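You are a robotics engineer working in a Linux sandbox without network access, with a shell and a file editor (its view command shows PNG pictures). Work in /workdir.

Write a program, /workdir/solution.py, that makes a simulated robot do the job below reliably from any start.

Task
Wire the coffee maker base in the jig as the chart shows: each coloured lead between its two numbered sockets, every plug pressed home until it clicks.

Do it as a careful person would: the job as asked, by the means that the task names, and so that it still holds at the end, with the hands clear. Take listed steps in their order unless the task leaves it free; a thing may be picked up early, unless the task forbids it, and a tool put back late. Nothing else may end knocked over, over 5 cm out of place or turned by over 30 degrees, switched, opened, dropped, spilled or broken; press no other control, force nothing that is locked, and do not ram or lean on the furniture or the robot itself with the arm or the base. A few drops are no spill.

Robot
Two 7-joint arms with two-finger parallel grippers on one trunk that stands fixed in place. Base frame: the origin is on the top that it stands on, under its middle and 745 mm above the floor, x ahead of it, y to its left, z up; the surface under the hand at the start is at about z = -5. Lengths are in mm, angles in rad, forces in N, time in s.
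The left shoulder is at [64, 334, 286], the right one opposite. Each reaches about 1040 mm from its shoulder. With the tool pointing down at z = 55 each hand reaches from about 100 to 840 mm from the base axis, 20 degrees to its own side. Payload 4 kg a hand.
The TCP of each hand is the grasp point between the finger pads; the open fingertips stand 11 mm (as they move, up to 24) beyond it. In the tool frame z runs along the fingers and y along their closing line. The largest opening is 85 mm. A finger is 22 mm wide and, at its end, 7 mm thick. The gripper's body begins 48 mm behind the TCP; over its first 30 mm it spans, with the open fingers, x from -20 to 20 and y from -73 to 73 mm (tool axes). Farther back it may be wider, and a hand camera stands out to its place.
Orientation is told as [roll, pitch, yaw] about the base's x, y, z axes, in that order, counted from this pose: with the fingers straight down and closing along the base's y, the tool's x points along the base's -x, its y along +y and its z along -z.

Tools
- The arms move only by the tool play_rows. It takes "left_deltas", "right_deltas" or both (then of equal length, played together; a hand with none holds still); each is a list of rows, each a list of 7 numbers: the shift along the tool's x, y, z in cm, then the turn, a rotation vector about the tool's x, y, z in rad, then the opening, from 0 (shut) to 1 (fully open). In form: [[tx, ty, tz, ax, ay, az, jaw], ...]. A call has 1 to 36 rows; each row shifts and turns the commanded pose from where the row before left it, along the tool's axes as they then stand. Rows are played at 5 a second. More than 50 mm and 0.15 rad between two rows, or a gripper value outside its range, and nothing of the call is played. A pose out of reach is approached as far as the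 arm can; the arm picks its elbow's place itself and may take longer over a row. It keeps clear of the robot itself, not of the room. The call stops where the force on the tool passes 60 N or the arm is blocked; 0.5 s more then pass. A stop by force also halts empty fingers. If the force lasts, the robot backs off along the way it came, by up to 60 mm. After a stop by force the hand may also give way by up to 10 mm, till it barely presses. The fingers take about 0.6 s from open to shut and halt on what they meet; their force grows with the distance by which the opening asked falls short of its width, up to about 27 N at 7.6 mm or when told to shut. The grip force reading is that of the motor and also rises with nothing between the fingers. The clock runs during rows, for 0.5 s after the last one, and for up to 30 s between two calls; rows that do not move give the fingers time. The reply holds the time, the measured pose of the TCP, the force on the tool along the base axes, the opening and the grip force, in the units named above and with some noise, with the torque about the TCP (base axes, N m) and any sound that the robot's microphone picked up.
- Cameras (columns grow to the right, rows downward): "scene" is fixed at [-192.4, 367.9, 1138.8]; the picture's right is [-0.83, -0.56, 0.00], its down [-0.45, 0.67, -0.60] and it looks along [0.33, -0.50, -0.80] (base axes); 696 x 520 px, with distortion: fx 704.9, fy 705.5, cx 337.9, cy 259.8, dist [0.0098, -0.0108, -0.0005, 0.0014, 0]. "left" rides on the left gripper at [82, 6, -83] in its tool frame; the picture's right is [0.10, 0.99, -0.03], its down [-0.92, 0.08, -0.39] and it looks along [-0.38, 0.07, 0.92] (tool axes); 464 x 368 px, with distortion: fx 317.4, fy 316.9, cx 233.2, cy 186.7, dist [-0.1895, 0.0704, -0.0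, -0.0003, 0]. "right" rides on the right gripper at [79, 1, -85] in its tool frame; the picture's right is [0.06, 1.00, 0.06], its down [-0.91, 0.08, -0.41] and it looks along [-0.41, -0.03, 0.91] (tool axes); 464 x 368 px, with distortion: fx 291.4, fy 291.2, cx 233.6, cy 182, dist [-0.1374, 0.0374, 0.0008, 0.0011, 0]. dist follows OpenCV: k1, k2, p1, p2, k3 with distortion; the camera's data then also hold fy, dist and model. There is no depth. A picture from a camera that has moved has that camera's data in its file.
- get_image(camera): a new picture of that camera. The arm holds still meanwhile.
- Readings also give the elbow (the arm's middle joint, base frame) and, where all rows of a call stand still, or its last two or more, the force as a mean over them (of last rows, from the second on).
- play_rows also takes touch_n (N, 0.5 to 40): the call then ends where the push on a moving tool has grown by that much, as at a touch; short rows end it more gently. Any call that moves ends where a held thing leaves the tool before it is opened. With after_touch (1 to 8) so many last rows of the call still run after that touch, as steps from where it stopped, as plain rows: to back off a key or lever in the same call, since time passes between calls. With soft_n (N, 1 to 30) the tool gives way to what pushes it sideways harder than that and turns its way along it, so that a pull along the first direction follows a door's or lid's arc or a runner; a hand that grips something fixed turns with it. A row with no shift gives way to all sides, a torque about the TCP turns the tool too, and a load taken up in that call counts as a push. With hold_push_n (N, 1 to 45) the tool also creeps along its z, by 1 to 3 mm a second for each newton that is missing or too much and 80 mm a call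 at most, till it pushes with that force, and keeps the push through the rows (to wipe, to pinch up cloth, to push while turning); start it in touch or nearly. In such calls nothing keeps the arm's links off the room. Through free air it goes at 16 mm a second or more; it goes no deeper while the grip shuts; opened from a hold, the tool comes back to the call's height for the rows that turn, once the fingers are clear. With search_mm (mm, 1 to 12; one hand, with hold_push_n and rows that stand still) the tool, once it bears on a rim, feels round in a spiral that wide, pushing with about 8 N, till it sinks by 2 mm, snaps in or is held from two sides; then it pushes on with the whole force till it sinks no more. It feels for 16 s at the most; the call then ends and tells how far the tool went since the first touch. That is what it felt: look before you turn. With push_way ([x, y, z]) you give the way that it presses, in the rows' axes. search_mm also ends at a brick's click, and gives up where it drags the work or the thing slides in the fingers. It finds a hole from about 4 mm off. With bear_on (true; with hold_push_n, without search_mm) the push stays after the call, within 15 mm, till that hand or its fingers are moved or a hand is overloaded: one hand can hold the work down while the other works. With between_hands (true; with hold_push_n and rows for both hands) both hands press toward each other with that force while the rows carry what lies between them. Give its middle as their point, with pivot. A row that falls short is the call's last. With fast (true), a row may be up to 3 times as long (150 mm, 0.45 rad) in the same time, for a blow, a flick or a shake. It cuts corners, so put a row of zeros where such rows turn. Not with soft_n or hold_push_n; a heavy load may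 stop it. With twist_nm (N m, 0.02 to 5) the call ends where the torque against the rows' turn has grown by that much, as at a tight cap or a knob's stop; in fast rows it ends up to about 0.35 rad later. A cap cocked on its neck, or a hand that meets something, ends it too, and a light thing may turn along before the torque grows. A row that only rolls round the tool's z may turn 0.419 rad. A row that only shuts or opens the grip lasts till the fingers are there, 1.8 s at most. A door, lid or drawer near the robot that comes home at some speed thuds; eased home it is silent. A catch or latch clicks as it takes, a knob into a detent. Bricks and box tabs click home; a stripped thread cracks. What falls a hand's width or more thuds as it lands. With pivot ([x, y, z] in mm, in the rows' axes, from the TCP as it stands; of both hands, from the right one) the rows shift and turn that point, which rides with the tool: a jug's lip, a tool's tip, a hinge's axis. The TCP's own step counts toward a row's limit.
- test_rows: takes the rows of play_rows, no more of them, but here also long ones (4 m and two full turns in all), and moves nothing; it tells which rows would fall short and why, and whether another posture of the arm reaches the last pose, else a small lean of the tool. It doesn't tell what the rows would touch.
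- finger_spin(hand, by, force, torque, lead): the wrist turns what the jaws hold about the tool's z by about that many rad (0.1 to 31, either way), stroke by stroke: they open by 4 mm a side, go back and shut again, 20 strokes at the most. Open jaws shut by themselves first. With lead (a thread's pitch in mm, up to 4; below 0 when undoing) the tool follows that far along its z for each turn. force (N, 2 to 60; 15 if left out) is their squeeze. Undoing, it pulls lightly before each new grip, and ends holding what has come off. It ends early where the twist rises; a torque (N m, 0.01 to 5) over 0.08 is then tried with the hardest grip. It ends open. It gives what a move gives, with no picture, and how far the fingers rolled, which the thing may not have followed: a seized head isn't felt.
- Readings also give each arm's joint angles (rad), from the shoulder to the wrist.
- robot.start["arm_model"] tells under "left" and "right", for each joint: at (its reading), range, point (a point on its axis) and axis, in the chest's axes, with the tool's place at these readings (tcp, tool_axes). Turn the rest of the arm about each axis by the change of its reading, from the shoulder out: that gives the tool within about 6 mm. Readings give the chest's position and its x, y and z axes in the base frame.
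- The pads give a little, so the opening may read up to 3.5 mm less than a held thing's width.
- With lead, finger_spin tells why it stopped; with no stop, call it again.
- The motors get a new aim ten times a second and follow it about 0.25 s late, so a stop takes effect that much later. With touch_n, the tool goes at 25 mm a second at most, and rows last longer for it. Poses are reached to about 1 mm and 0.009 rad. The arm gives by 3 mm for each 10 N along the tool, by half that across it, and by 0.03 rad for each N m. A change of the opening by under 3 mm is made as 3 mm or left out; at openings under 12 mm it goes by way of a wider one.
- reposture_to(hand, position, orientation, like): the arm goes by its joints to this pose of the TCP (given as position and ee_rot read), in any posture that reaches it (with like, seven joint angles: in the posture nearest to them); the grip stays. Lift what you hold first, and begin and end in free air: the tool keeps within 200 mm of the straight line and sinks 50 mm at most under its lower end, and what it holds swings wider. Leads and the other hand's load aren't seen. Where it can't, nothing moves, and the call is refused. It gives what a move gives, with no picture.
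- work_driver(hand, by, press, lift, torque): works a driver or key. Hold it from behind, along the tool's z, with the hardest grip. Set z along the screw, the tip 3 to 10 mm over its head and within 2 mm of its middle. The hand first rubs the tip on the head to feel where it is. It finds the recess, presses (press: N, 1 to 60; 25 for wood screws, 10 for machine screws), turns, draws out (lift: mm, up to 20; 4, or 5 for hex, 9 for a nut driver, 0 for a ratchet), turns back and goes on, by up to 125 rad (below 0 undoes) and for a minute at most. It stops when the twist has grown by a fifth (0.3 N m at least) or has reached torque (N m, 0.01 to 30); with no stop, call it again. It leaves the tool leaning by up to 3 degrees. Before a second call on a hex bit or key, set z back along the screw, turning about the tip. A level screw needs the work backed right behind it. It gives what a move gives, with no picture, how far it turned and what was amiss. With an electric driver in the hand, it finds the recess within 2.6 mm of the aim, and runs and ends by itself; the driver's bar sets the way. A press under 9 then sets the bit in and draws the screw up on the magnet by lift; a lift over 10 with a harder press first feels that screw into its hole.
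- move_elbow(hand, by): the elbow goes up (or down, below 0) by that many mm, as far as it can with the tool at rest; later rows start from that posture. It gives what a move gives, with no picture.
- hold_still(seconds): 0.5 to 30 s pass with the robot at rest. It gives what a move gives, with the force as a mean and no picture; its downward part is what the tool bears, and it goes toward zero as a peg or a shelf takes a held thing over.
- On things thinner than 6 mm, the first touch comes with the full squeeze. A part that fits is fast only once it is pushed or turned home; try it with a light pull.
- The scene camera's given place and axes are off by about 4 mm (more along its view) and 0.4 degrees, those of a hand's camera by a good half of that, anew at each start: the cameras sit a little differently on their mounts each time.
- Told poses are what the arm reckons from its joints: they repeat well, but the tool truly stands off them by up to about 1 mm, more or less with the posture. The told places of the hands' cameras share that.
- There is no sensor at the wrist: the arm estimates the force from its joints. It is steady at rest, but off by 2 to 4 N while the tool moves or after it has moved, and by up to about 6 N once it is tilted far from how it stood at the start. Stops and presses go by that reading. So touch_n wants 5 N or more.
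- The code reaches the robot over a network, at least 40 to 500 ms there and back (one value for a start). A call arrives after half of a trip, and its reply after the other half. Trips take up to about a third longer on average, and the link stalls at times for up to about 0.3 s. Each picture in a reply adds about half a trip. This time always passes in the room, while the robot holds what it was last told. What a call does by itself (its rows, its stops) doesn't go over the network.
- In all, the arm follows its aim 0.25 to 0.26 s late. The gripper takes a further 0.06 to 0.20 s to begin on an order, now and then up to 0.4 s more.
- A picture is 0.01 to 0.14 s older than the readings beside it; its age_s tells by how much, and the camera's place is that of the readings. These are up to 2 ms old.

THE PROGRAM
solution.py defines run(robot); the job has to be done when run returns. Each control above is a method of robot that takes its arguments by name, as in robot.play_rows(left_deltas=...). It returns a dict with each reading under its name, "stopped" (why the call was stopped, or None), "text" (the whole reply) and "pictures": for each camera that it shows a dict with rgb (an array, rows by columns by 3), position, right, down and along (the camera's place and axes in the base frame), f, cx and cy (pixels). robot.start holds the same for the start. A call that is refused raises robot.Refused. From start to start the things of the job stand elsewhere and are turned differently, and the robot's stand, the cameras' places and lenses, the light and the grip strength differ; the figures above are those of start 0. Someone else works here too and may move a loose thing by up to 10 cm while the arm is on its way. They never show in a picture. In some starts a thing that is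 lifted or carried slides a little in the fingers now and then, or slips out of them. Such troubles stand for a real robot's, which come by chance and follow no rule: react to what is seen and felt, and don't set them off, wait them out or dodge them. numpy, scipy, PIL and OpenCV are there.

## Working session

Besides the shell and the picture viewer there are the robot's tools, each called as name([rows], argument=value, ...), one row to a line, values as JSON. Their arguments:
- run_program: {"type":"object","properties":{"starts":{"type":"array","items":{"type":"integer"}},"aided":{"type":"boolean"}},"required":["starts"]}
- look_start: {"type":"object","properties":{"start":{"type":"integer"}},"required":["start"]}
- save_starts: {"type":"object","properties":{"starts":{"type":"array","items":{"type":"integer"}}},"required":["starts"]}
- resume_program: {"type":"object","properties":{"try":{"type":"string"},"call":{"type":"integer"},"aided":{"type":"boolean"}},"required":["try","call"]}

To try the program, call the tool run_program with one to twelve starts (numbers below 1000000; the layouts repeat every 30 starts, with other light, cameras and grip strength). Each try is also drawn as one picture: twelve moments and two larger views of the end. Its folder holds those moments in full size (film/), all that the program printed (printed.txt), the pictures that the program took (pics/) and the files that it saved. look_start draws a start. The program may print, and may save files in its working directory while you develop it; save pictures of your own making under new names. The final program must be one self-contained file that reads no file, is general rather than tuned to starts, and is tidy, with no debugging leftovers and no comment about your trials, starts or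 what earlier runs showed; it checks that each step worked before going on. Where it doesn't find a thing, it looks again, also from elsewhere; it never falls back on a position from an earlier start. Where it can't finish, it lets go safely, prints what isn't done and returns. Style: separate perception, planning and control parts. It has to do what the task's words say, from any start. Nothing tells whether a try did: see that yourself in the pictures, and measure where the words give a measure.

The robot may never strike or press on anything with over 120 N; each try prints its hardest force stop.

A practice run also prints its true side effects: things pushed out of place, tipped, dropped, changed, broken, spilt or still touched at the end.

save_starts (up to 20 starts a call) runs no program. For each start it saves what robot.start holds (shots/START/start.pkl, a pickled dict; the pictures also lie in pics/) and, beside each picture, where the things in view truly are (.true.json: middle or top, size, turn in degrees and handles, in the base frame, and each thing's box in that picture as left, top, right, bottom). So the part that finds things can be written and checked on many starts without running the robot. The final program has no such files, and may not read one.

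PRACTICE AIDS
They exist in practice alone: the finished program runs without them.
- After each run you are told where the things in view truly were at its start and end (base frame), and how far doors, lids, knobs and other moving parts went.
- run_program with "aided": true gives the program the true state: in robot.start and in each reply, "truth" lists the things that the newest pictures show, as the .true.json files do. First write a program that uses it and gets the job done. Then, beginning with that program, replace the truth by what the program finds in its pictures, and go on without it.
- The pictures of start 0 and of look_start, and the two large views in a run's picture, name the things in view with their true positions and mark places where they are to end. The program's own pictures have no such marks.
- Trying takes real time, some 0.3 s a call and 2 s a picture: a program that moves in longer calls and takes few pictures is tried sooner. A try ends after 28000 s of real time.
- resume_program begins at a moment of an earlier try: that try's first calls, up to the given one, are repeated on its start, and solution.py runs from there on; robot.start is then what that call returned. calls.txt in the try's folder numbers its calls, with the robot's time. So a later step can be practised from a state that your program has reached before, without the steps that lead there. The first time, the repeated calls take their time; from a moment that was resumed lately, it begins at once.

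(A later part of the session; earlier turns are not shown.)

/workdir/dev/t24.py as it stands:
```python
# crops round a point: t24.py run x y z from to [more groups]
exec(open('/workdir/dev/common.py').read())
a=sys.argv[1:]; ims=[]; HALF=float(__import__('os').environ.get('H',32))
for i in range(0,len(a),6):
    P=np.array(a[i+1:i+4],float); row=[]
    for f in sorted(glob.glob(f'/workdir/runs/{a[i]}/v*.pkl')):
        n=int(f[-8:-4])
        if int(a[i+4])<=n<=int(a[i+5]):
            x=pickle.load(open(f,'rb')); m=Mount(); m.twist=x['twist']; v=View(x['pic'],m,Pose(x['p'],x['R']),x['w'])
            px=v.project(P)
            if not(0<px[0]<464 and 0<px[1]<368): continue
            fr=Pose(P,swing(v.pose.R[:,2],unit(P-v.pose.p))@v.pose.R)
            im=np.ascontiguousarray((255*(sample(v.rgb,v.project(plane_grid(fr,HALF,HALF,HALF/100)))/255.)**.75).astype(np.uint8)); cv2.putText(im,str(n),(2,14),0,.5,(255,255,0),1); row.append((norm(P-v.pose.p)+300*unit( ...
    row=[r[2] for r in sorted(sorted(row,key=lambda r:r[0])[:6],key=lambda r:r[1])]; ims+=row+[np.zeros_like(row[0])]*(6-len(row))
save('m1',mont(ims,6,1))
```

```bash
cd /workdir && H=28 OMP_NUM_THREADS=1 python3 dev/t24.py 025_start160 256 -318 22 340 376 025_start160 281 -168 115 384 384 025_start160 272 -190 55 405 425 025_start160 282 -163 120 433 433 025_start160 271 -189 49 455 480 && python3 -c "
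import cv2,numpy as np
im=cv2.imread('dev/m1.png'); h=im.shape[0]//5; r=[im[i*h:(i+1)*h] for i in range(5)]
r[1][:,h:2*h]=r[3][:,:h]; cv2.imwrite('dev/m1.png',np.vstack([r[0],r[1],r[2],r[4]]))"
```

```text
(no output)
```

View /workdir/dev/m1.png

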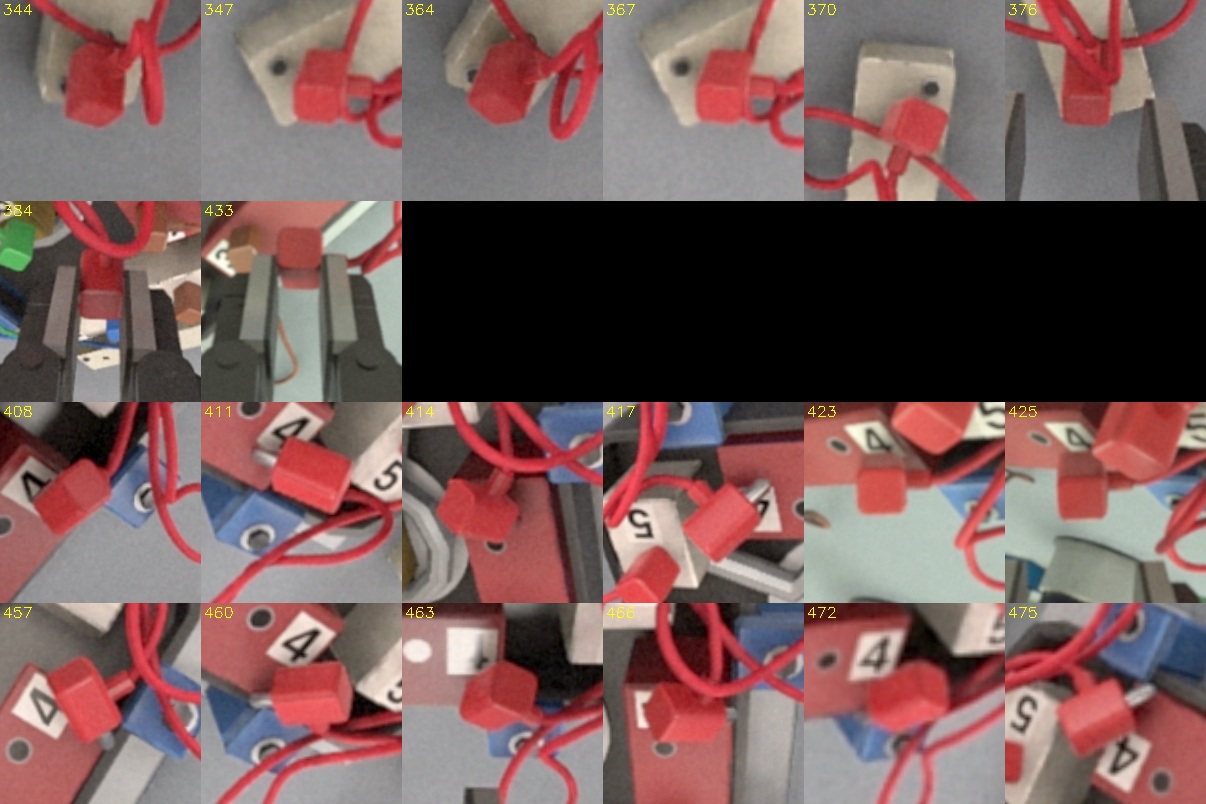

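```bash
cd /workdir && ls src dev && wc -l src/*.py && cat src/76_fitter.py
```

```text
dev:
build.sh
cam0.py
common.py
e_drop.py
e_hang.py
e_lying.py
ed.py
hooks.py
lib0.py
lint.py
m.sh
m1.png
m2.png
mont.py
n.sh
plan.sh
run_collect.py
st.py
st2.py
t1.py
t10.py
t11.py
t12.py
t13.py
t14.py
t15.py
t16.py
t17.py
t18.py
t19.py
t2.py
t20.py
t21.py
t22.py
t23.py
t24.py
t25.py
t26.py
t27.py
t3.py
t30.py
t31.py
t4.py
t40.py
t41.py
t42.py
t43.py
t44.py
t45.py
t46.py
t47.py
t48.py
t49.py
t5.py
t6.py
t7.py
t8.py
t9.py
x1.py
z.png

src:
00_head.py
10_geometry.py
20_models.py
30_view.py
31_colours.py
32_sockets.py
33_jig.py
34_chart.py
35_plugs.py
36_held.py
50_motion.py
52_cords.py
54_grasps.py
55_handover.py
56_laying.py
58_pins.py
70_arm.py
72_cell.py
74_scout.py
76_fitter.py
80_job.py
    17 src/00_head.py
   121 src/10_geometry.py
   171 src/20_models.py
    91 src/30_view.py
    53 src/31_colours.py
    38 src/32_sockets.py
    84 src/33_jig.py
    71 src/34_chart.py
   229 src/35_plugs.py
    77 src/36_held.py
   175 src/50_motion.py
    71 src/52_cords.py
   186 src/54_grasps.py
   124 src/55_handover.py
   129 src/56_laying.py
    39 src/58_pins.py
   185 src/70_arm.py
   116 src/72_cell.py
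   127 src/74_scout.py
   289 src/76_fitter.py
   135 src/80_job.py
  2528 total
class Fitter:
    """Carries out the moves: takes plugs up, and presses them into their holes or lays them down."""

    def __init__(self, cell):
        self.cell = cell
        self.doubted = None  # the place of the plug that last seemed to have been moved

    def carries(self, move, grasp, spin, held):
        """The ways to lift a plug and carry it to over its goal on which it hangs free and its cord stays slack.

        While its mate isn't in a socket they keep low, since a raised cord levers the mate out of its rack.
        """
        cell, plug, home = self.cell, move.plug, move.goal @ held.inverse()
        space, mate = cell.space(move.arm, plug), cell.mate(plug)

        def lowest(pose):
            if move.dangle:
                return pose.outward(20 * UP) - (move.dangle + 15) * UP
            return (pose @ held).outward(-PIN_LENGTH * plug.scale * UP)

        over_jig = SOCKET_TOP * cell.jig.scale + np.array([15, 30, 46])
        for height in over_jig[-1:] if mate.socket else over_jig if move.socket else (42, *over_jig):
            over = home.shifted(UP * max(0.0, space.bench + height - lowest(home)[2]))
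            extra = space.headroom(over.p, over.R, plug.width)
            lifted = space.above(grasp.shifted((PIN_LENGTH + 8) * UP), plug.width, extra)
            for way, _ in routes(space, lifted, spin, over, plug.width, extra, move.turn):
                ends = np.array([lowest(pose) for pose in paced(lifted, way, 8, 0.3)])
                stretch = max(norm(pose.outward(20 * UP) - mate.middle) for pose in way) + move.dangle
                if space.distance(ends).min() > (14 if move.dangle else 8) and stretch < CORD_LENGTH:
                    yield lifted, way

    def way_for(self, move):
        """The way to over the plug, if the robot can do the whole move after it; else None."""
        arm, grasp, home = move.arm, move.grasp, move.goal @ move.hold
        entry = grasp.shifted(ENTRY * entry_way(grasp.R))
        carries = self.carries(move, grasp, arm.reach.spin(grasp.p, grasp.R), move.hold.inverse())
        for lifted, carry in itertools.islice(carries, 2):
            then = [entry], [grasp], [lifted], carry, [home if move.onward else home.shifted(-10 * UP)]
            way = self.cell.way_to(arm, self.cell.space(arm).above(entry, arm.opening), then)
            if way is not None:
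                return way
        return None

    def perform(self, move, way):
        moves = [move, move.onward] if move.onward else [move]
        try:
            if not self.approach(move, way):
                return
            held = self.grip(move, entry_way(move.grasp.R))
            if move.spot is not None:
                self.spread(move, held)
            trail = self.carry(move, held)
            if move.onward:
                held = self.hand_over(move, held, trail)
                self.carry(move.onward, held)
            if move.dangle:
                self.lay(move, held)
            else:
                self.insert(moves[-1], held)
        except Setback:
            for move in moves:
                if move.arm.holding:
                    self.lower(move)
            raise
        finally:
            for move in moves:
                if move.arm not in self.cell.parked:
                    self.let_go(move.arm)

    def approach(self, move, way):
        """Brings the open fingers to just over the plug, and after it if it creeps. Returns False if it has gone."""
        arm, plug, jig = move.arm, move.plug, self.cell.jig
        standing = plug.stands_in(jig.holes())
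        arm.opening = move.opening
        arm.follow(way)
        for distance in (ENTRY,) if standing else (2 * ENTRY, ENTRY):
            arm.follow([move.grasp.shifted(distance * entry_way(move.grasp.R))], step=20)
            drift = plug_drift(arm.look(), jig, plug)
            note('entry', drift, truly(plug))  #D
            if norm(drift) > (3.5 if standing else 12):
                if self.doubted is None or norm(self.doubted - plug.middle) > 3:
                    note('SETBACK moved')  #D
                    self.doubted = plug.middle
                    return False
            elif norm(drift) > 1.5 and not standing:
                plug.move_to(plug.pose.shifted(drift))
        return True

    def grip(self, move, back):
        """Brings the fingers onto the plug from the side back, and shuts them. Returns its pose in the tool's frame."""
        arm, plug, grasp = move.arm, move.plug, move.grasp
        if arm.close_in(grasp.p, back, (14, 5, 0)):
            note('met', arm.pose.p - grasp.p)  #D
            if norm(arm.pose.p - grasp.p) > 3:
                raise Setback(f"the fingers met something beside a {plug.colour} plug")
            arm.play([arm.aim.shifted(0.7 * back)])
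        held = arm.pose.inverse() @ plug.pose
        arm.grip(0.0)
        note('grip', arm.width, plug.width, arm.force, arm.reading('grasp_force'), truly(plug))  #D
        width = 2 * SLEEVE_RADIUS * plug.scale if move.onward else plug.width
        if not (arm.width < 8 if move.dangle else -2 < arm.width - width < 1.6):
            arm.grip(move.opening)
            raise Setback(f"the fingers missed a {plug.colour} plug")
        plug.socket = 0
        if not (move.dangle or move.onward):
            squeezed = held.R[:, np.abs(held.R[1]).argmax()]
            R = swing(squeezed, np.array([0, np.sign(squeezed[1]), 0])) @ held.R
            held = plug_at(plug.colour, held.outward(BODY_MIDDLE * plug.scale) * (1, 0, 1), R, plug.scale).pose
        return held

    def spread(self, move, held):
        """Lets the fallen mate of the held plug hang from it, and lays it out in the open, if the arm can."""
        arm, plug, mate = move.arm, move.plug, self.cell.mate(move.plug)
        space = self.cell.space(arm, plug)
        arm.follow([space.above(arm.aim, plug.width)], step=10)
        if arm.width < plug.width - 3:
            raise Setback(f"a {plug.colour} plug slipped out of the fingers")
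        mate.laid += (move.spot,)
        legs = spreading_way(space, move, arm.aim, arm.spin, mate.middle)
        note('spread', legs is not None, self.cell.jig.pose.inward(move.spot))  #D
        if legs is not None and arm.can_follow(*legs):
            for leg in legs:
                arm.follow(leg, step=10, turn=0.1, touch_n=1.3 * TOUCH)
                self.cell.link.call("hold_still", seconds=3)
            bearing = heading(move.spot - move.goal.p)
            plug.move_to(arm.pose @ held)
            mate.pose = Pose(move.spot, rot_z(bearing + np.pi / 2))
            mate.winding = plug.winding - wrap(plug.heading - bearing)

    def carry(self, move, held):
        """Lifts and carries a plug, ready to stop if its cord may be caught somewhere. Returns the way it came."""
        arm, start, home, width = move.arm, move.arm.aim, move.goal @ held.inverse(), move.arm.width
        standing = move.plug.stands_in(self.cell.jig.holes())
        pace = {"step": 16, "turn": 0.1} if standing else {"step": 5, "turn": 0.06, "touch_n": 1.3 * TOUCH}
        for lifted, way in self.carries(move, arm.aim, arm.spin, held):
            if arm.can_follow([lifted], way, [home]):
                arm.follow([lifted], **pace)
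                arm.follow(way, **pace)
                for pose in way:
                    move.plug.move_to(pose @ held)
                if arm.width < width - 3:
                    raise Setback(f"a {move.plug.colour} plug slipped out of the fingers")
                return [start.shifted(ENTRY * UP), lifted, *way]
        raise Setback(f"there is no way to carry a {move.plug.colour} plug")

    def take_over(self, move):
        """Takes the plug that the other hand holds out. Returns its pose in the tool's frame."""
        cell, arm, plug = self.cell, move.arm, move.plug
        space, standoff = cell.space(arm, plug), move.grasp @ Pose(-STANDOFF * UP)
        starts = [standoff.shifted(back * (0.6 * UP - standoff.R[:, 2])) for back in (0, 80, 160)]
        ways = (cell.way_to(arm, start, [[standoff], [move.grasp]]) for start in starts)
        way = next(filter(None, ways), None)
        if way is None or space.clearance(standoff.p, standoff.R) < 2:
            raise Setback(f"the {arm.side} hand can't get to the other one")
        arm.opening = move.opening
        cell.parked.discard(arm)
        arm.follow([*way, standoff])
        misses = 0
        for distance in (2 * ENTRY, ENTRY):
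            arm.follow([move.grasp @ Pose(-distance * UP)], step=15)
            seen = follow_plug(arm.look(), cell.jig, plug, (2.5, 2.0, 0.4), (0.01, 0.15, 0.2))
            note('offered', seen and (seen.misfit, seen.views, plug.pose.inward(seen.plug.pose.p), truly(seen.plug)), truly(plug))  #D
            if seen is not None and seen.misfit < 0.65:
                plug.move_to(seen.plug.pose)
            else:
                misses += 1
        if misses == 2:
            raise Setback(f"a {plug.colour} plug isn't held out as it should be")
        arm.follow([move.grasp @ Pose(-ENTRY * UP)])
        return self.grip(move, -move.grasp.R[:, 2])

    def hand_over(self, move, held, trail):
        """Gives the plug to the other hand, or else brings it back. Returns its pose in the other hand's frame."""
        giver, taker = move.arm, move.onward.arm
        giver.follow([move.goal @ held.inverse()], step=12)
        move.plug.move_to(giver.pose @ held)
        try:
            taken = self.take_over(move.onward)
        except Setback:
            if taker not in self.cell.parked:
                self.step_back(taker)
            giver.follow(trail[::-1], step=8, turn=0.08)
            for pose in trail[::-1]:
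                move.plug.move_to(pose @ held)
            raise
        self.step_back(giver)
        return taken

    def step_back(self, arm):
        arm.release()
        arm.follow([arm.aim @ Pose(-STANDOFF * UP)], step=20)
        self.cell.park(arm)

    def lay(self, move, held):
        """Sets a dangling plug on the bench, and draws its cord out from it."""
        arm, plug, home = move.arm, move.plug, move.goal @ held.inverse()
        toward_plug = unit((move.goal.p - home.outward(20 * UP)) * (1, 1, 0))
        arm.follow([home.shifted(0.7 * move.dangle * toward_plug + (move.dangle + 25) * UP)], step=12)
        arm.feel(home.p - arm.aim.p, TOUCH, 4.0)
        plug.move_to(arm.pose @ held)
        plug.laid += (plug.middle,)
        note('laid', truly(plug))  #D

    def take_aim(self, move, held):
        """Looks at the hole and at the plug in the fingers. Returns the hole's place, and guesses for the pin's."""
        cell, arm, plug, hole = self.cell, move.arm, move.plug, move.goal.p
        view, guesses = cell.look(arm), PinGuesses(arm.pose.R[:, 1])
        offset = held_offset(view, cell.jig, Plug(plug.colour, arm.pose @ held, plug.scale))
        if offset is not None:
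            guesses.see(*offset)
        pixel = find_socket(view, hole, cell.jig.scale, 2.5)
        if pixel is not None:
            hole = view.on_plane(pixel, hole)
        note('aim', offset and offset[0], pixel is not None and hole - move.goal.p, truly(Plug(plug.colour, arm.pose @ held, plug.scale)))  #D
        return hole, guesses

    def find_hole(self, move, held):
        """Tries the pin on the hole until it sinks in."""
        arm, plug = move.arm, move.plug
        hole, guesses = self.take_aim(move, held)
        tip = held.outward(-PIN_LENGTH * plug.scale * UP)
        for _ in range(16):
            guess = guesses.likeliest()
            arm.close_in(hole - guess - arm.pose.R @ tip, UP, (8, 4, 1))
            arm.feel(-(PIN_LENGTH + 12) * UP, PROBE if move.socket else TOUCH)
            reached = arm.pose.outward(tip) - hole
            note('probe', guess, reached, arm.force, truly(Plug(plug.colour, arm.pose @ held, plug.scale)))  #D
            if arm.width < plug.width - 3:
                raise Setback(f"a {plug.colour} plug slipped out of the fingers")
            if reached[2] + guess[2] < -3.5:
                arm.play([arm.aim.shifted((arm.pose.p - arm.aim.p) * (1, 1, 0))])
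                return
            guesses.feel(reached)
            arm.play([arm.aim.shifted(rise * UP) for rise in (3, 6, 9, 12)])
        raise Setback(f"a {plug.colour} plug doesn't go into its hole")

    def press(self, arm, force):
        """Presses straight down, and eases off again. Returns how far the hand sank."""
        top = arm.pose.p[2]
        if force > PUSH:
            arm.play([arm.aim.shifted(-depth * UP) for depth in (2, 4)])
        if not arm.feel(-25 * UP, float(np.clip(force - arm.force[2], TOUCH, PUSH)), 1.0 if force > PUSH else 1.5):
            arm.play([arm.pose])
        note('press', force, top - arm.pose.p[2], arm.force, len(self.cell.link.sounds))  #D
        return top - arm.pose.p[2]

    def press_on_top(self, arm, plug):
        """Lets go of a plug that stands in its socket, and presses it with the shut fingertips."""
        arm.grip(arm.width + RELEASE)
        R = arm.aim.R
        edge = R @ (np.clip(-100 * R[2, 0], -10, 10), 0, fingertip_reach(0))
        over = Pose(plug.at(2 * BODY_MIDDLE) + (PIN_LENGTH + 6) * UP - edge, R)
        arm.follow([arm.aim.shifted((over.p[2] - arm.aim.p[2]) * UP), over], step=8)
        arm.grip(0.0)
        arm.feel(-(PIN_LENGTH + 12) * UP, TOUCH)
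        self.press(arm, HARDEST)
        arm.follow([over], step=8)

    def insert(self, move, held):
        link, arm, plug = self.cell.link, move.arm, move.plug
        clicks = link.clicks
        self.find_hole(move, held)
        plug.move_to(move.goal)
        if move.socket:
            if self.press(arm, PUSH) > 0.5 or link.clicks == clicks:
                self.press(arm, HARDEST if link.clicks == clicks else PUSH)
            if link.clicks == clicks:
                self.press_on_top(arm, plug)
            if link.clicks == clicks:
                arm.release()
                raise Setback(f"a {plug.colour} plug didn't click")
            plug.socket = move.socket
        else:
            plug.racked += 1
        note('in', truly(plug))  #D

    def lower(self, move):
        """After a setback: sets down what the fingers still hold, and notes where the plug has got to."""
        arm = move.arm
        if move.dangle or arm.width > 2:
            arm.feel(UP * min(0.0, self.cell.jig.bench + 24 - arm.aim.p[2]), TOUCH, 4.0)
        move.plug.move_to(arm.pose @ move.hold.inverse())
        self.cell.lose(move.plug)

    def let_go(self, arm):
        arm.release()
        arm.follow([self.cell.space(arm).above(arm.aim, arm.opening)], step=20)
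```

```bash
cd /workdir && cat src/80_job.py src/54_grasps.py
```

```text
ROUNDS, MOVES_PER_ROUND = 3, 7  # how often the leads are gone through, and how many moves one lead gets each time


class Job:
    """Wires one lead after the other, and starts a step afresh if it fails."""

    def __init__(self, robot):
        self.cell = Cell(robot)
        self.scout, self.fitter = Scout(self.cell), Fitter(self.cell)
        self.failed = []  # the grasps of the moves that went wrong
        self.begun = set()  # the colours of the leads that have been handled
        self.trouble = "a plug came out again"

    def wired(self, colour):
        return sum(plug.socket > 0 for plug in self.cell.lead(colour)) == 2

    def order(self):
        """The leads as the chart lists them; but one with a fallen plug comes after those beside it, to have room."""
        listed = list(self.cell.chart.wiring)

        def rank(colour):
            beside = [other.colour for plug in self.cell.lead(colour) for other in self.cell.plugs
                      if plug.tilt > 0.7 and norm(other.middle - plug.middle) < RACK_OFFSET]
            return max(map(listed.index, [colour, *beside])), len(beside)

        return sorted(listed, key=rank)

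    def doubted(self, move):
        """The move, made costlier if its hands take hold as they did in a failed one."""
        move.cost += sum(3 * np.exp(-norm(grasp.p - other.p) / 15 - grasp.angle_to(other))
                         for grasp in move.grasps for other in self.failed) / len(move.grasps)
        return move

    def body_moves(self, plug, *cords):
        """The moves with a plug held by its body. If its mate lies worse than it does, they lay that out too."""
        mate, holes = self.cell.mate(plug), self.cell.jig.holes()
        spread = not mate.stands_in(holes) and (plug.stands_in(holes) or mate.tilt > plug.tilt)
        return (spreading_moves if spread else hole_moves)(self.cell, plug, *cords)

    def moves_for(self, plug, arm):
        """Takes a close look at a plug with this arm, and returns all that could be done with it."""
        cell = self.cell
        views = self.scout.measure(plug, arm)
        cords = cord_points(views, cell.jig, cell.plugs)
        if plug.stands_in(cell.jig.holes()):
            return self.body_moves(plug, cords)
        cord = trace_cord(views, cell.jig, plug, CORD_LENGTH / 2)
        if plug.colour not in self.begun:
            plug.winding = first_winding(cell.jig, plug, cell.mate(plug), cord)
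        return self.body_moves(plug, cords) + handover_moves(cell, plug, cords) + cord_moves(cell, plug, cord, cords)

    def next_moves(self, colour):
        """The moves that could come next with a lead. A standing plug is only looked at if it promises better ones."""
        cell, holes, prospects, moves = self.cell, self.cell.jig.holes(), [], []
        for plug in cell.lead(colour):
            if not plug.stands_in(holes):
                prospects.append((0.0, plug, self.scout.handiest(plug.middle)[0]))
            elif not (plug.socket and cell.mate(plug).stands_in(holes)):
                best = min(self.body_moves(plug), key=lambda move: move.cost, default=None)
                prospects.append((best.cost, plug, best.arm) if best else
                                 (LAYING, plug, self.scout.handiest(plug.middle)[0]))
        for promise, plug, arm in sorted(prospects, key=lambda prospect: prospect[0]):
            if all(move.cost > promise + 1 for move in moves):
                moves += map(self.doubted, self.moves_for(plug, arm))
        return sorted(moves, key=lambda move: move.cost)

    def advance(self, colour):
        """Makes the next move with a lead."""
        self.scout.search([colour])
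        for move in self.next_moves(colour)[:60]:
            self.cell.engage(move.arm)
            way = self.fitter.way_for(move)
            note('MOVE' if way else 'no way', colour, show(move, self.cell.jig))  #D
            if way is not None:
                self.begun.add(colour)
                try:
                    return self.fitter.perform(move, way)
                except Setback:
                    self.failed += move.grasps
                    raise
        raise Setback(f"no hand can take a {colour} plug")

    def attempt(self, step, *arguments):
        """Runs one step, and returns whether it worked."""
        try:
            step(*arguments)
        except Setback as setback:
            note('SETBACK', setback)  #D
            self.trouble = str(setback)
            return False
        return True

    def prepare(self):
        cell, scout = self.cell, self.scout
        if cell.survey is None:
            scout.find_jig()
        if cell.chart is None:
            scout.read_chart()
        for arm in cell.arms:
            scout.calibrate(arm)
        self.attempt(scout.search, list(cell.chart.wiring))

    def wire(self, colour):
        """Works on one lead. After two setbacks in a row the arms start afresh; after four the lead has to wait."""
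        setbacks = 0
        for _ in range(MOVES_PER_ROUND):
            if not self.wired(colour) and setbacks < 4:
                setbacks = 0 if self.attempt(self.advance, colour) else setbacks + 1
                if setbacks == 2:
                    self.withdraw(afresh=True)

    def withdraw(self, afresh=False):
        for arm in sorted(self.cell.arms, key=lambda arm: arm in self.cell.parked):
            if not self.attempt(self.cell.park, arm, afresh):
                self.attempt(self.cell.park, arm, True)

    def run(self):
        undone = ["all"]
        if any(self.attempt(self.prepare) for _ in range(ROUNDS)):
            for _ in range(ROUNDS):
                for colour in self.order():
                    self.wire(colour)
                if not self.attempt(self.scout.inspect):
                    self.withdraw(afresh=True)
                    self.attempt(self.scout.inspect)
                undone = [colour for colour in self.cell.chart.wiring if not self.wired(colour)]
                if not undone:
                    break
                self.withdraw(afresh=True)
        self.withdraw()
        print(f"Leads not wired: {', '.join(undone)} ({self.trouble})." if undone else "All leads are wired.")


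def run(robot):
    Job(robot).run()
HEADINGS = np.radians(np.arange(-180, 180, 15))
ENTRY = 26.0  # the last straight stretch of the hand's way to a grasp
RELEASE = 8.0  # how much wider than a thing the fingers open to leave it


@functools.lru_cache
def plug_grasps(scale):
    """All ways to hold a plug with its pin free: the tool's places and axes in the plug's frame, and their costs."""
    width = 2 * BODY_HALF[0] * scale
    tip = fingertip_reach(width)
    sleeve = Rod(SLEEVE_END * scale * UP, SLEEVE_END * scale * (1, 2, 1), SLEEVE_RADIUS * scale)
    across, up = np.meshgrid(np.linspace(-5, 5, 11), np.linspace(1.5, 18.5, 18))
    fingers = finger_points(width, width)
    grasps = []
    for quarter, tilt in itertools.product(range(4), np.radians(np.arange(-70, 71, 10))):
        upright = rot_z(quarter * np.pi / 2) @ TOOL_DOWN
        face = scale * (across.reshape(-1, 1) * upright[:, 0] + up.reshape(-1, 1) * UP)
        R = upright @ rot((0, tilt, 0))
        short_of_sleeve = (BODY_MIDDLE - SLEEVE_END)[2] * np.cos(tilt) - SLEEVE_RADIUS - 1.1
        for side, depth in itertools.product((0, -1.7, 1.7, -3.5, 3.5, -7, 7, -10, 10), (short_of_sleeve, 0, 2.5, 5.5)):
            tool = Pose(BODY_MIDDLE * scale + R @ (side, 0, depth * scale - tip), R)
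            local, points = tool.inward(face), tool.outward(fingers)
            held = np.mean((np.abs(local[:, 0]) < FINGER_HALF_WIDTH) & (local[:, 2] < tip))
            if held > 0.17 and points[:, 2].min() > 2.5 and sleeve.distance(points).min() > 0.9:
                hides_pin = R[1, 0] > 0.3
                grasps.append((tool.p, R, 3 * (1 - held) ** 2 + 0.8 * abs(tilt) + 0.03 * abs(side) + 0.5 * hides_pin))
    return tuple(map(np.array, zip(*grasps)))


def pose_cost(space, p, R, shut, wide):
    """The cost of working with the tool at many poses, between two openings; infinite where it can't be done."""
    cost = np.full(len(p), np.inf)
    slack = space.reach.slack(p, R)
    lift = np.maximum(0, 10 - space.headroom(p, R, wide))[:, None] * UP
    slack = np.minimum(slack, space.reach.slack(p + lift, R) + 5)
    chosen = np.flatnonzero((slack > 0) & (R[:, 2, 2] < -0.3))
    hand = np.minimum(*(space.clearance(p[chosen] + by, R[chosen]) for by in (0, lift[chosen])))
    chosen, hand = chosen[hand > 2], hand[hand > 2]
    fingers = space.distance(placed(finger_points(shut, wide), p[chosen], R[chosen])).min(-1)
    cost[chosen] = (np.where(fingers > 0.8, 2.5 * np.exp(-np.abs(fingers) / 1.2), np.inf) + 1.5 * np.exp(-hand / 8)
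                    + 2 * np.exp(-slack[chosen] / 20) + 1.5 * (1 + R[chosen, 2, 2]))
    return cost


def entry_way(R):
    """The direction from which the open fingers come onto a thing: upward, but along the pads."""
    return unit(UP - R[..., 1] * R[..., 2:, 1])


def snag_costs(cords, p, R, opening, harmless=np.False_):
    """For many grasps, the cost of the points of cords that would lie between the fingers or under them."""
    x, y, z = np.moveaxis((cords - p[:, None]) @ R, -1, 0)
    beside = np.abs(y) - opening / 2
    met = (np.abs(x) < FINGER_HALF_WIDTH + 1) & (z > -20) & (z < fingertip_reach(opening) + 1) & ~harmless
    return 6 * np.tanh(np.sum(met & (beside < 1.5), -1) / 12) + 1.5 * np.tanh(np.sum(met & (beside < 8), -1) / 20)


def pick_costs(space, plug, cords):
    """For each way to hold a plug: the cost of picking it up so, and the opening to come with."""
    p, R, cost = plug_grasps(plug.scale)
    p, R = plug.pose.outward(p), plug.pose.R @ R
    openings = plug.width + np.array([14.0, 9.0, 5.0])
    costs = np.array([pose_cost(space, p, R, plug.width, opening) + extra
                      for opening, extra in zip(openings, (0, 0.2, 0.7))])
    for row, opening in zip(costs, openings):
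        for back in (0.3 * ENTRY, ENTRY):
            fingers = placed(finger_points(opening, opening), p + back * entry_way(R), R)
            row[space.distance(fingers).min(-1) < 0.8] = np.inf
    cords = cords[norm(cords - plug.middle) < 55]
    cost = cost + snag_costs(cords, p, R, openings[1], norm(cords - plug.at(SLEEVE_END)) < 12)
    return cost + costs.min(0), openings[costs.argmin(0)]


@dataclass
class Move:
    """One arm takes a plug: by its body to a hole, by its sleeve to the other hand, or by its cord into the open."""
    cost: float
    arm: object
    plug: Plug
    hold: Pose  # of the tool, in the plug's frame
    opening: float
    goal: Pose  # of the plug
    turn: float  # about the vertical on the way; None if either way round will do
    socket: int = 0
    dangle: float = 0.0  # the length of cord between the fingers and the plug
    spot: np.ndarray = None  # where its fallen mate is laid out on the way
    onward: "Move" = None  # what the other hand does with the plug once it is held out at the goal

    def __post_init__(self):
        self.grasps = [self.grasp, self.goal @ self.onward.hold] if self.onward else [self.grasp]

    @property
    def grasp(self):
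        return self.plug.pose @ self.hold


def later_work(cell, colour):
    """The places that a lead's cord should keep off."""
    taken = {plug.socket for plug in cell.plugs}.union(cell.chart.wiring[colour])
    return ([(cell.jig.socket(number), 0, 24, 6) for number in SOCKETS if number not in taken]
            + [(plug.middle, 8, 10, 1.5) if plug.socket else (plug.middle, 8, 22, 3)
               for plug in cell.plugs if plug.colour != colour]
            + [(post.a, post.radius, 15, 3) for post in cell.posts])


def cord_costs(cell, plug, mate, place, headings):
    """For each heading of a plug at a new place: the cost of its cord's shape, and the turn that leads there."""
    end = cord_shapes(place, headings, mate.middle, mate.heading)
    turns = mate.winding - plug.winding - end.turning
    return end.cost(later_work(cell, plug.colour)) + 0.1 * turns ** 2, turns


def first_socket_costs(cell, plug, mate, hole, last):
    """The same for a lead's first plug; its mate turns a little in the rack, and will follow to the socket last."""
    turns, yields = wrap(HEADINGS - plug.heading), np.array([-1.0, 0.0, 1.0])
    turning = mate.winding - plug.winding - turns[:, None]
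    between = cord_shapes(hole, HEADINGS[:, None], mate.middle, mate.heading + yields, turning + yields)
    end = cord_shapes(hole, HEADINGS[:, None], last, HEADINGS)
    return ((end.cost(later_work(cell, plug.colour)) + 0.1 * (end.turning - turning) ** 2).min(1)
            + 0.5 * between.strain.min(1) + (norm(hole - mate.middle) / 190) ** 4 + 0.1 * turns ** 2), turns


def hole_targets(cell, plug):
    """Where a plug could go: its lead's free sockets and, if it lies loose, the racks' free holes.

    For each hole and heading: the plug's place and axes, the socket's number, the cost, and the turn on the way.
    """
    jig, mate = cell.jig, cell.mate(plug)
    others = np.array([other.middle for other in cell.plugs if other is not plug])
    targets = []
    for number, last in itertools.permutations(cell.chart.wiring[plug.colour]):
        hole = jig.socket(number)
        if not mate.socket:
            targets.append((hole, number, *first_socket_costs(cell, plug, mate, hole, jig.socket(last))))
        elif mate.socket == last:
            targets.append((hole, number, *cord_costs(cell, plug, mate, hole, HEADINGS)))
    if not plug.stands_in(jig.holes()):
        for hole in jig.rack_holes():
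            if norm(others - hole).min() > 24 and norm(hole - mate.middle) < 0.75 * CORD_LENGTH:
                costs, turns = cord_costs(cell, plug, mate, hole, HEADINGS)
                targets.append((hole, 0, costs + 2.5 + 5 * plug.racked, turns))
    holes, sockets, costs, turns = zip(*targets)
    return (np.repeat(holes, len(HEADINGS), 0), rot_z(np.tile(HEADINGS, len(holes)) - np.pi / 2),
            np.repeat(sockets, len(HEADINGS)), np.ravel(costs), np.ravel(turns))


def best_of_each_kind(costs, R, count):
    """The indices of the few cheapest usable grasps for each way to turn the tool."""
    usable = np.argsort(costs)[:np.isfinite(costs).sum()]
    kinds = np.unique(R[usable].reshape(-1, 9).round(3), axis=0, return_inverse=True)[1].ravel()
    return usable[np.array([np.sum(kinds[:i] == kind) < count for i, kind in enumerate(kinds)], bool)]


def put_costs(space, plug, targets, grasps):
    """The tool's places and axes, and the costs, for bringing a plug to each target (columns) in each grasp (rows)."""
    holes, goal_R, sockets, costs, _ = targets
    hold_p, hold_R, weakness = (part[grasps] for part in plug_grasps(plug.scale))
    p, R = holes + np.einsum("tij,gj->gti", goal_R, hold_p), goal_R @ hold_R[:, None]
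    cost = pose_cost(space, p.reshape(-1, 3), R.reshape(-1, 3, 3), plug.width, plug.width + RELEASE)
    return p, R, cost.reshape(p.shape[:2]) + costs + np.outer(weakness ** 2, sockets > 0)


def hole_moves(cell, plug, cords=np.zeros((0, 3))):
    """The ways to bring a plug into a hole, given points of the cords round it."""
    targets = holes, goal_R, sockets, _, turns = hole_targets(cell, plug)
    hold_p, hold_R, _ = plug_grasps(plug.scale)
    moves = []
    for arm in cell.arms:
        space = cell.space(arm, plug)
        pick_cost, openings = pick_costs(space, plug, cords)
        grasps = best_of_each_kind(pick_cost, hold_R, 3)
        p, R, cost = put_costs(space, plug, targets, grasps)
        turned = space.reach.turn(plug.pose.outward(hold_p[grasps, None]), plug.pose.R @ hold_R[grasps, None], p, R)
        wrong_way = np.abs(turned - turns) > np.pi
        cost += pick_cost[grasps, None] + 4 * wrong_way
        for _ in range(16):
            if np.isfinite(cost).any():
                best = row, target = np.unravel_index(cost.argmin(), cost.shape)
                grasp = grasps[row]
                moves.append(Move(cost[best], arm, plug, Pose(hold_p[grasp], hold_R[grasp]), openings[grasp],
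                                  Pose(holes[target], goal_R[target]), None if wrong_way[best] else turns[target],
                                  int(sockets[target])))
                cost[(norm(norm(R - R[best])) < 0.3) & (norm(holes - holes[target]) < 1)] = np.inf
    return moves
```

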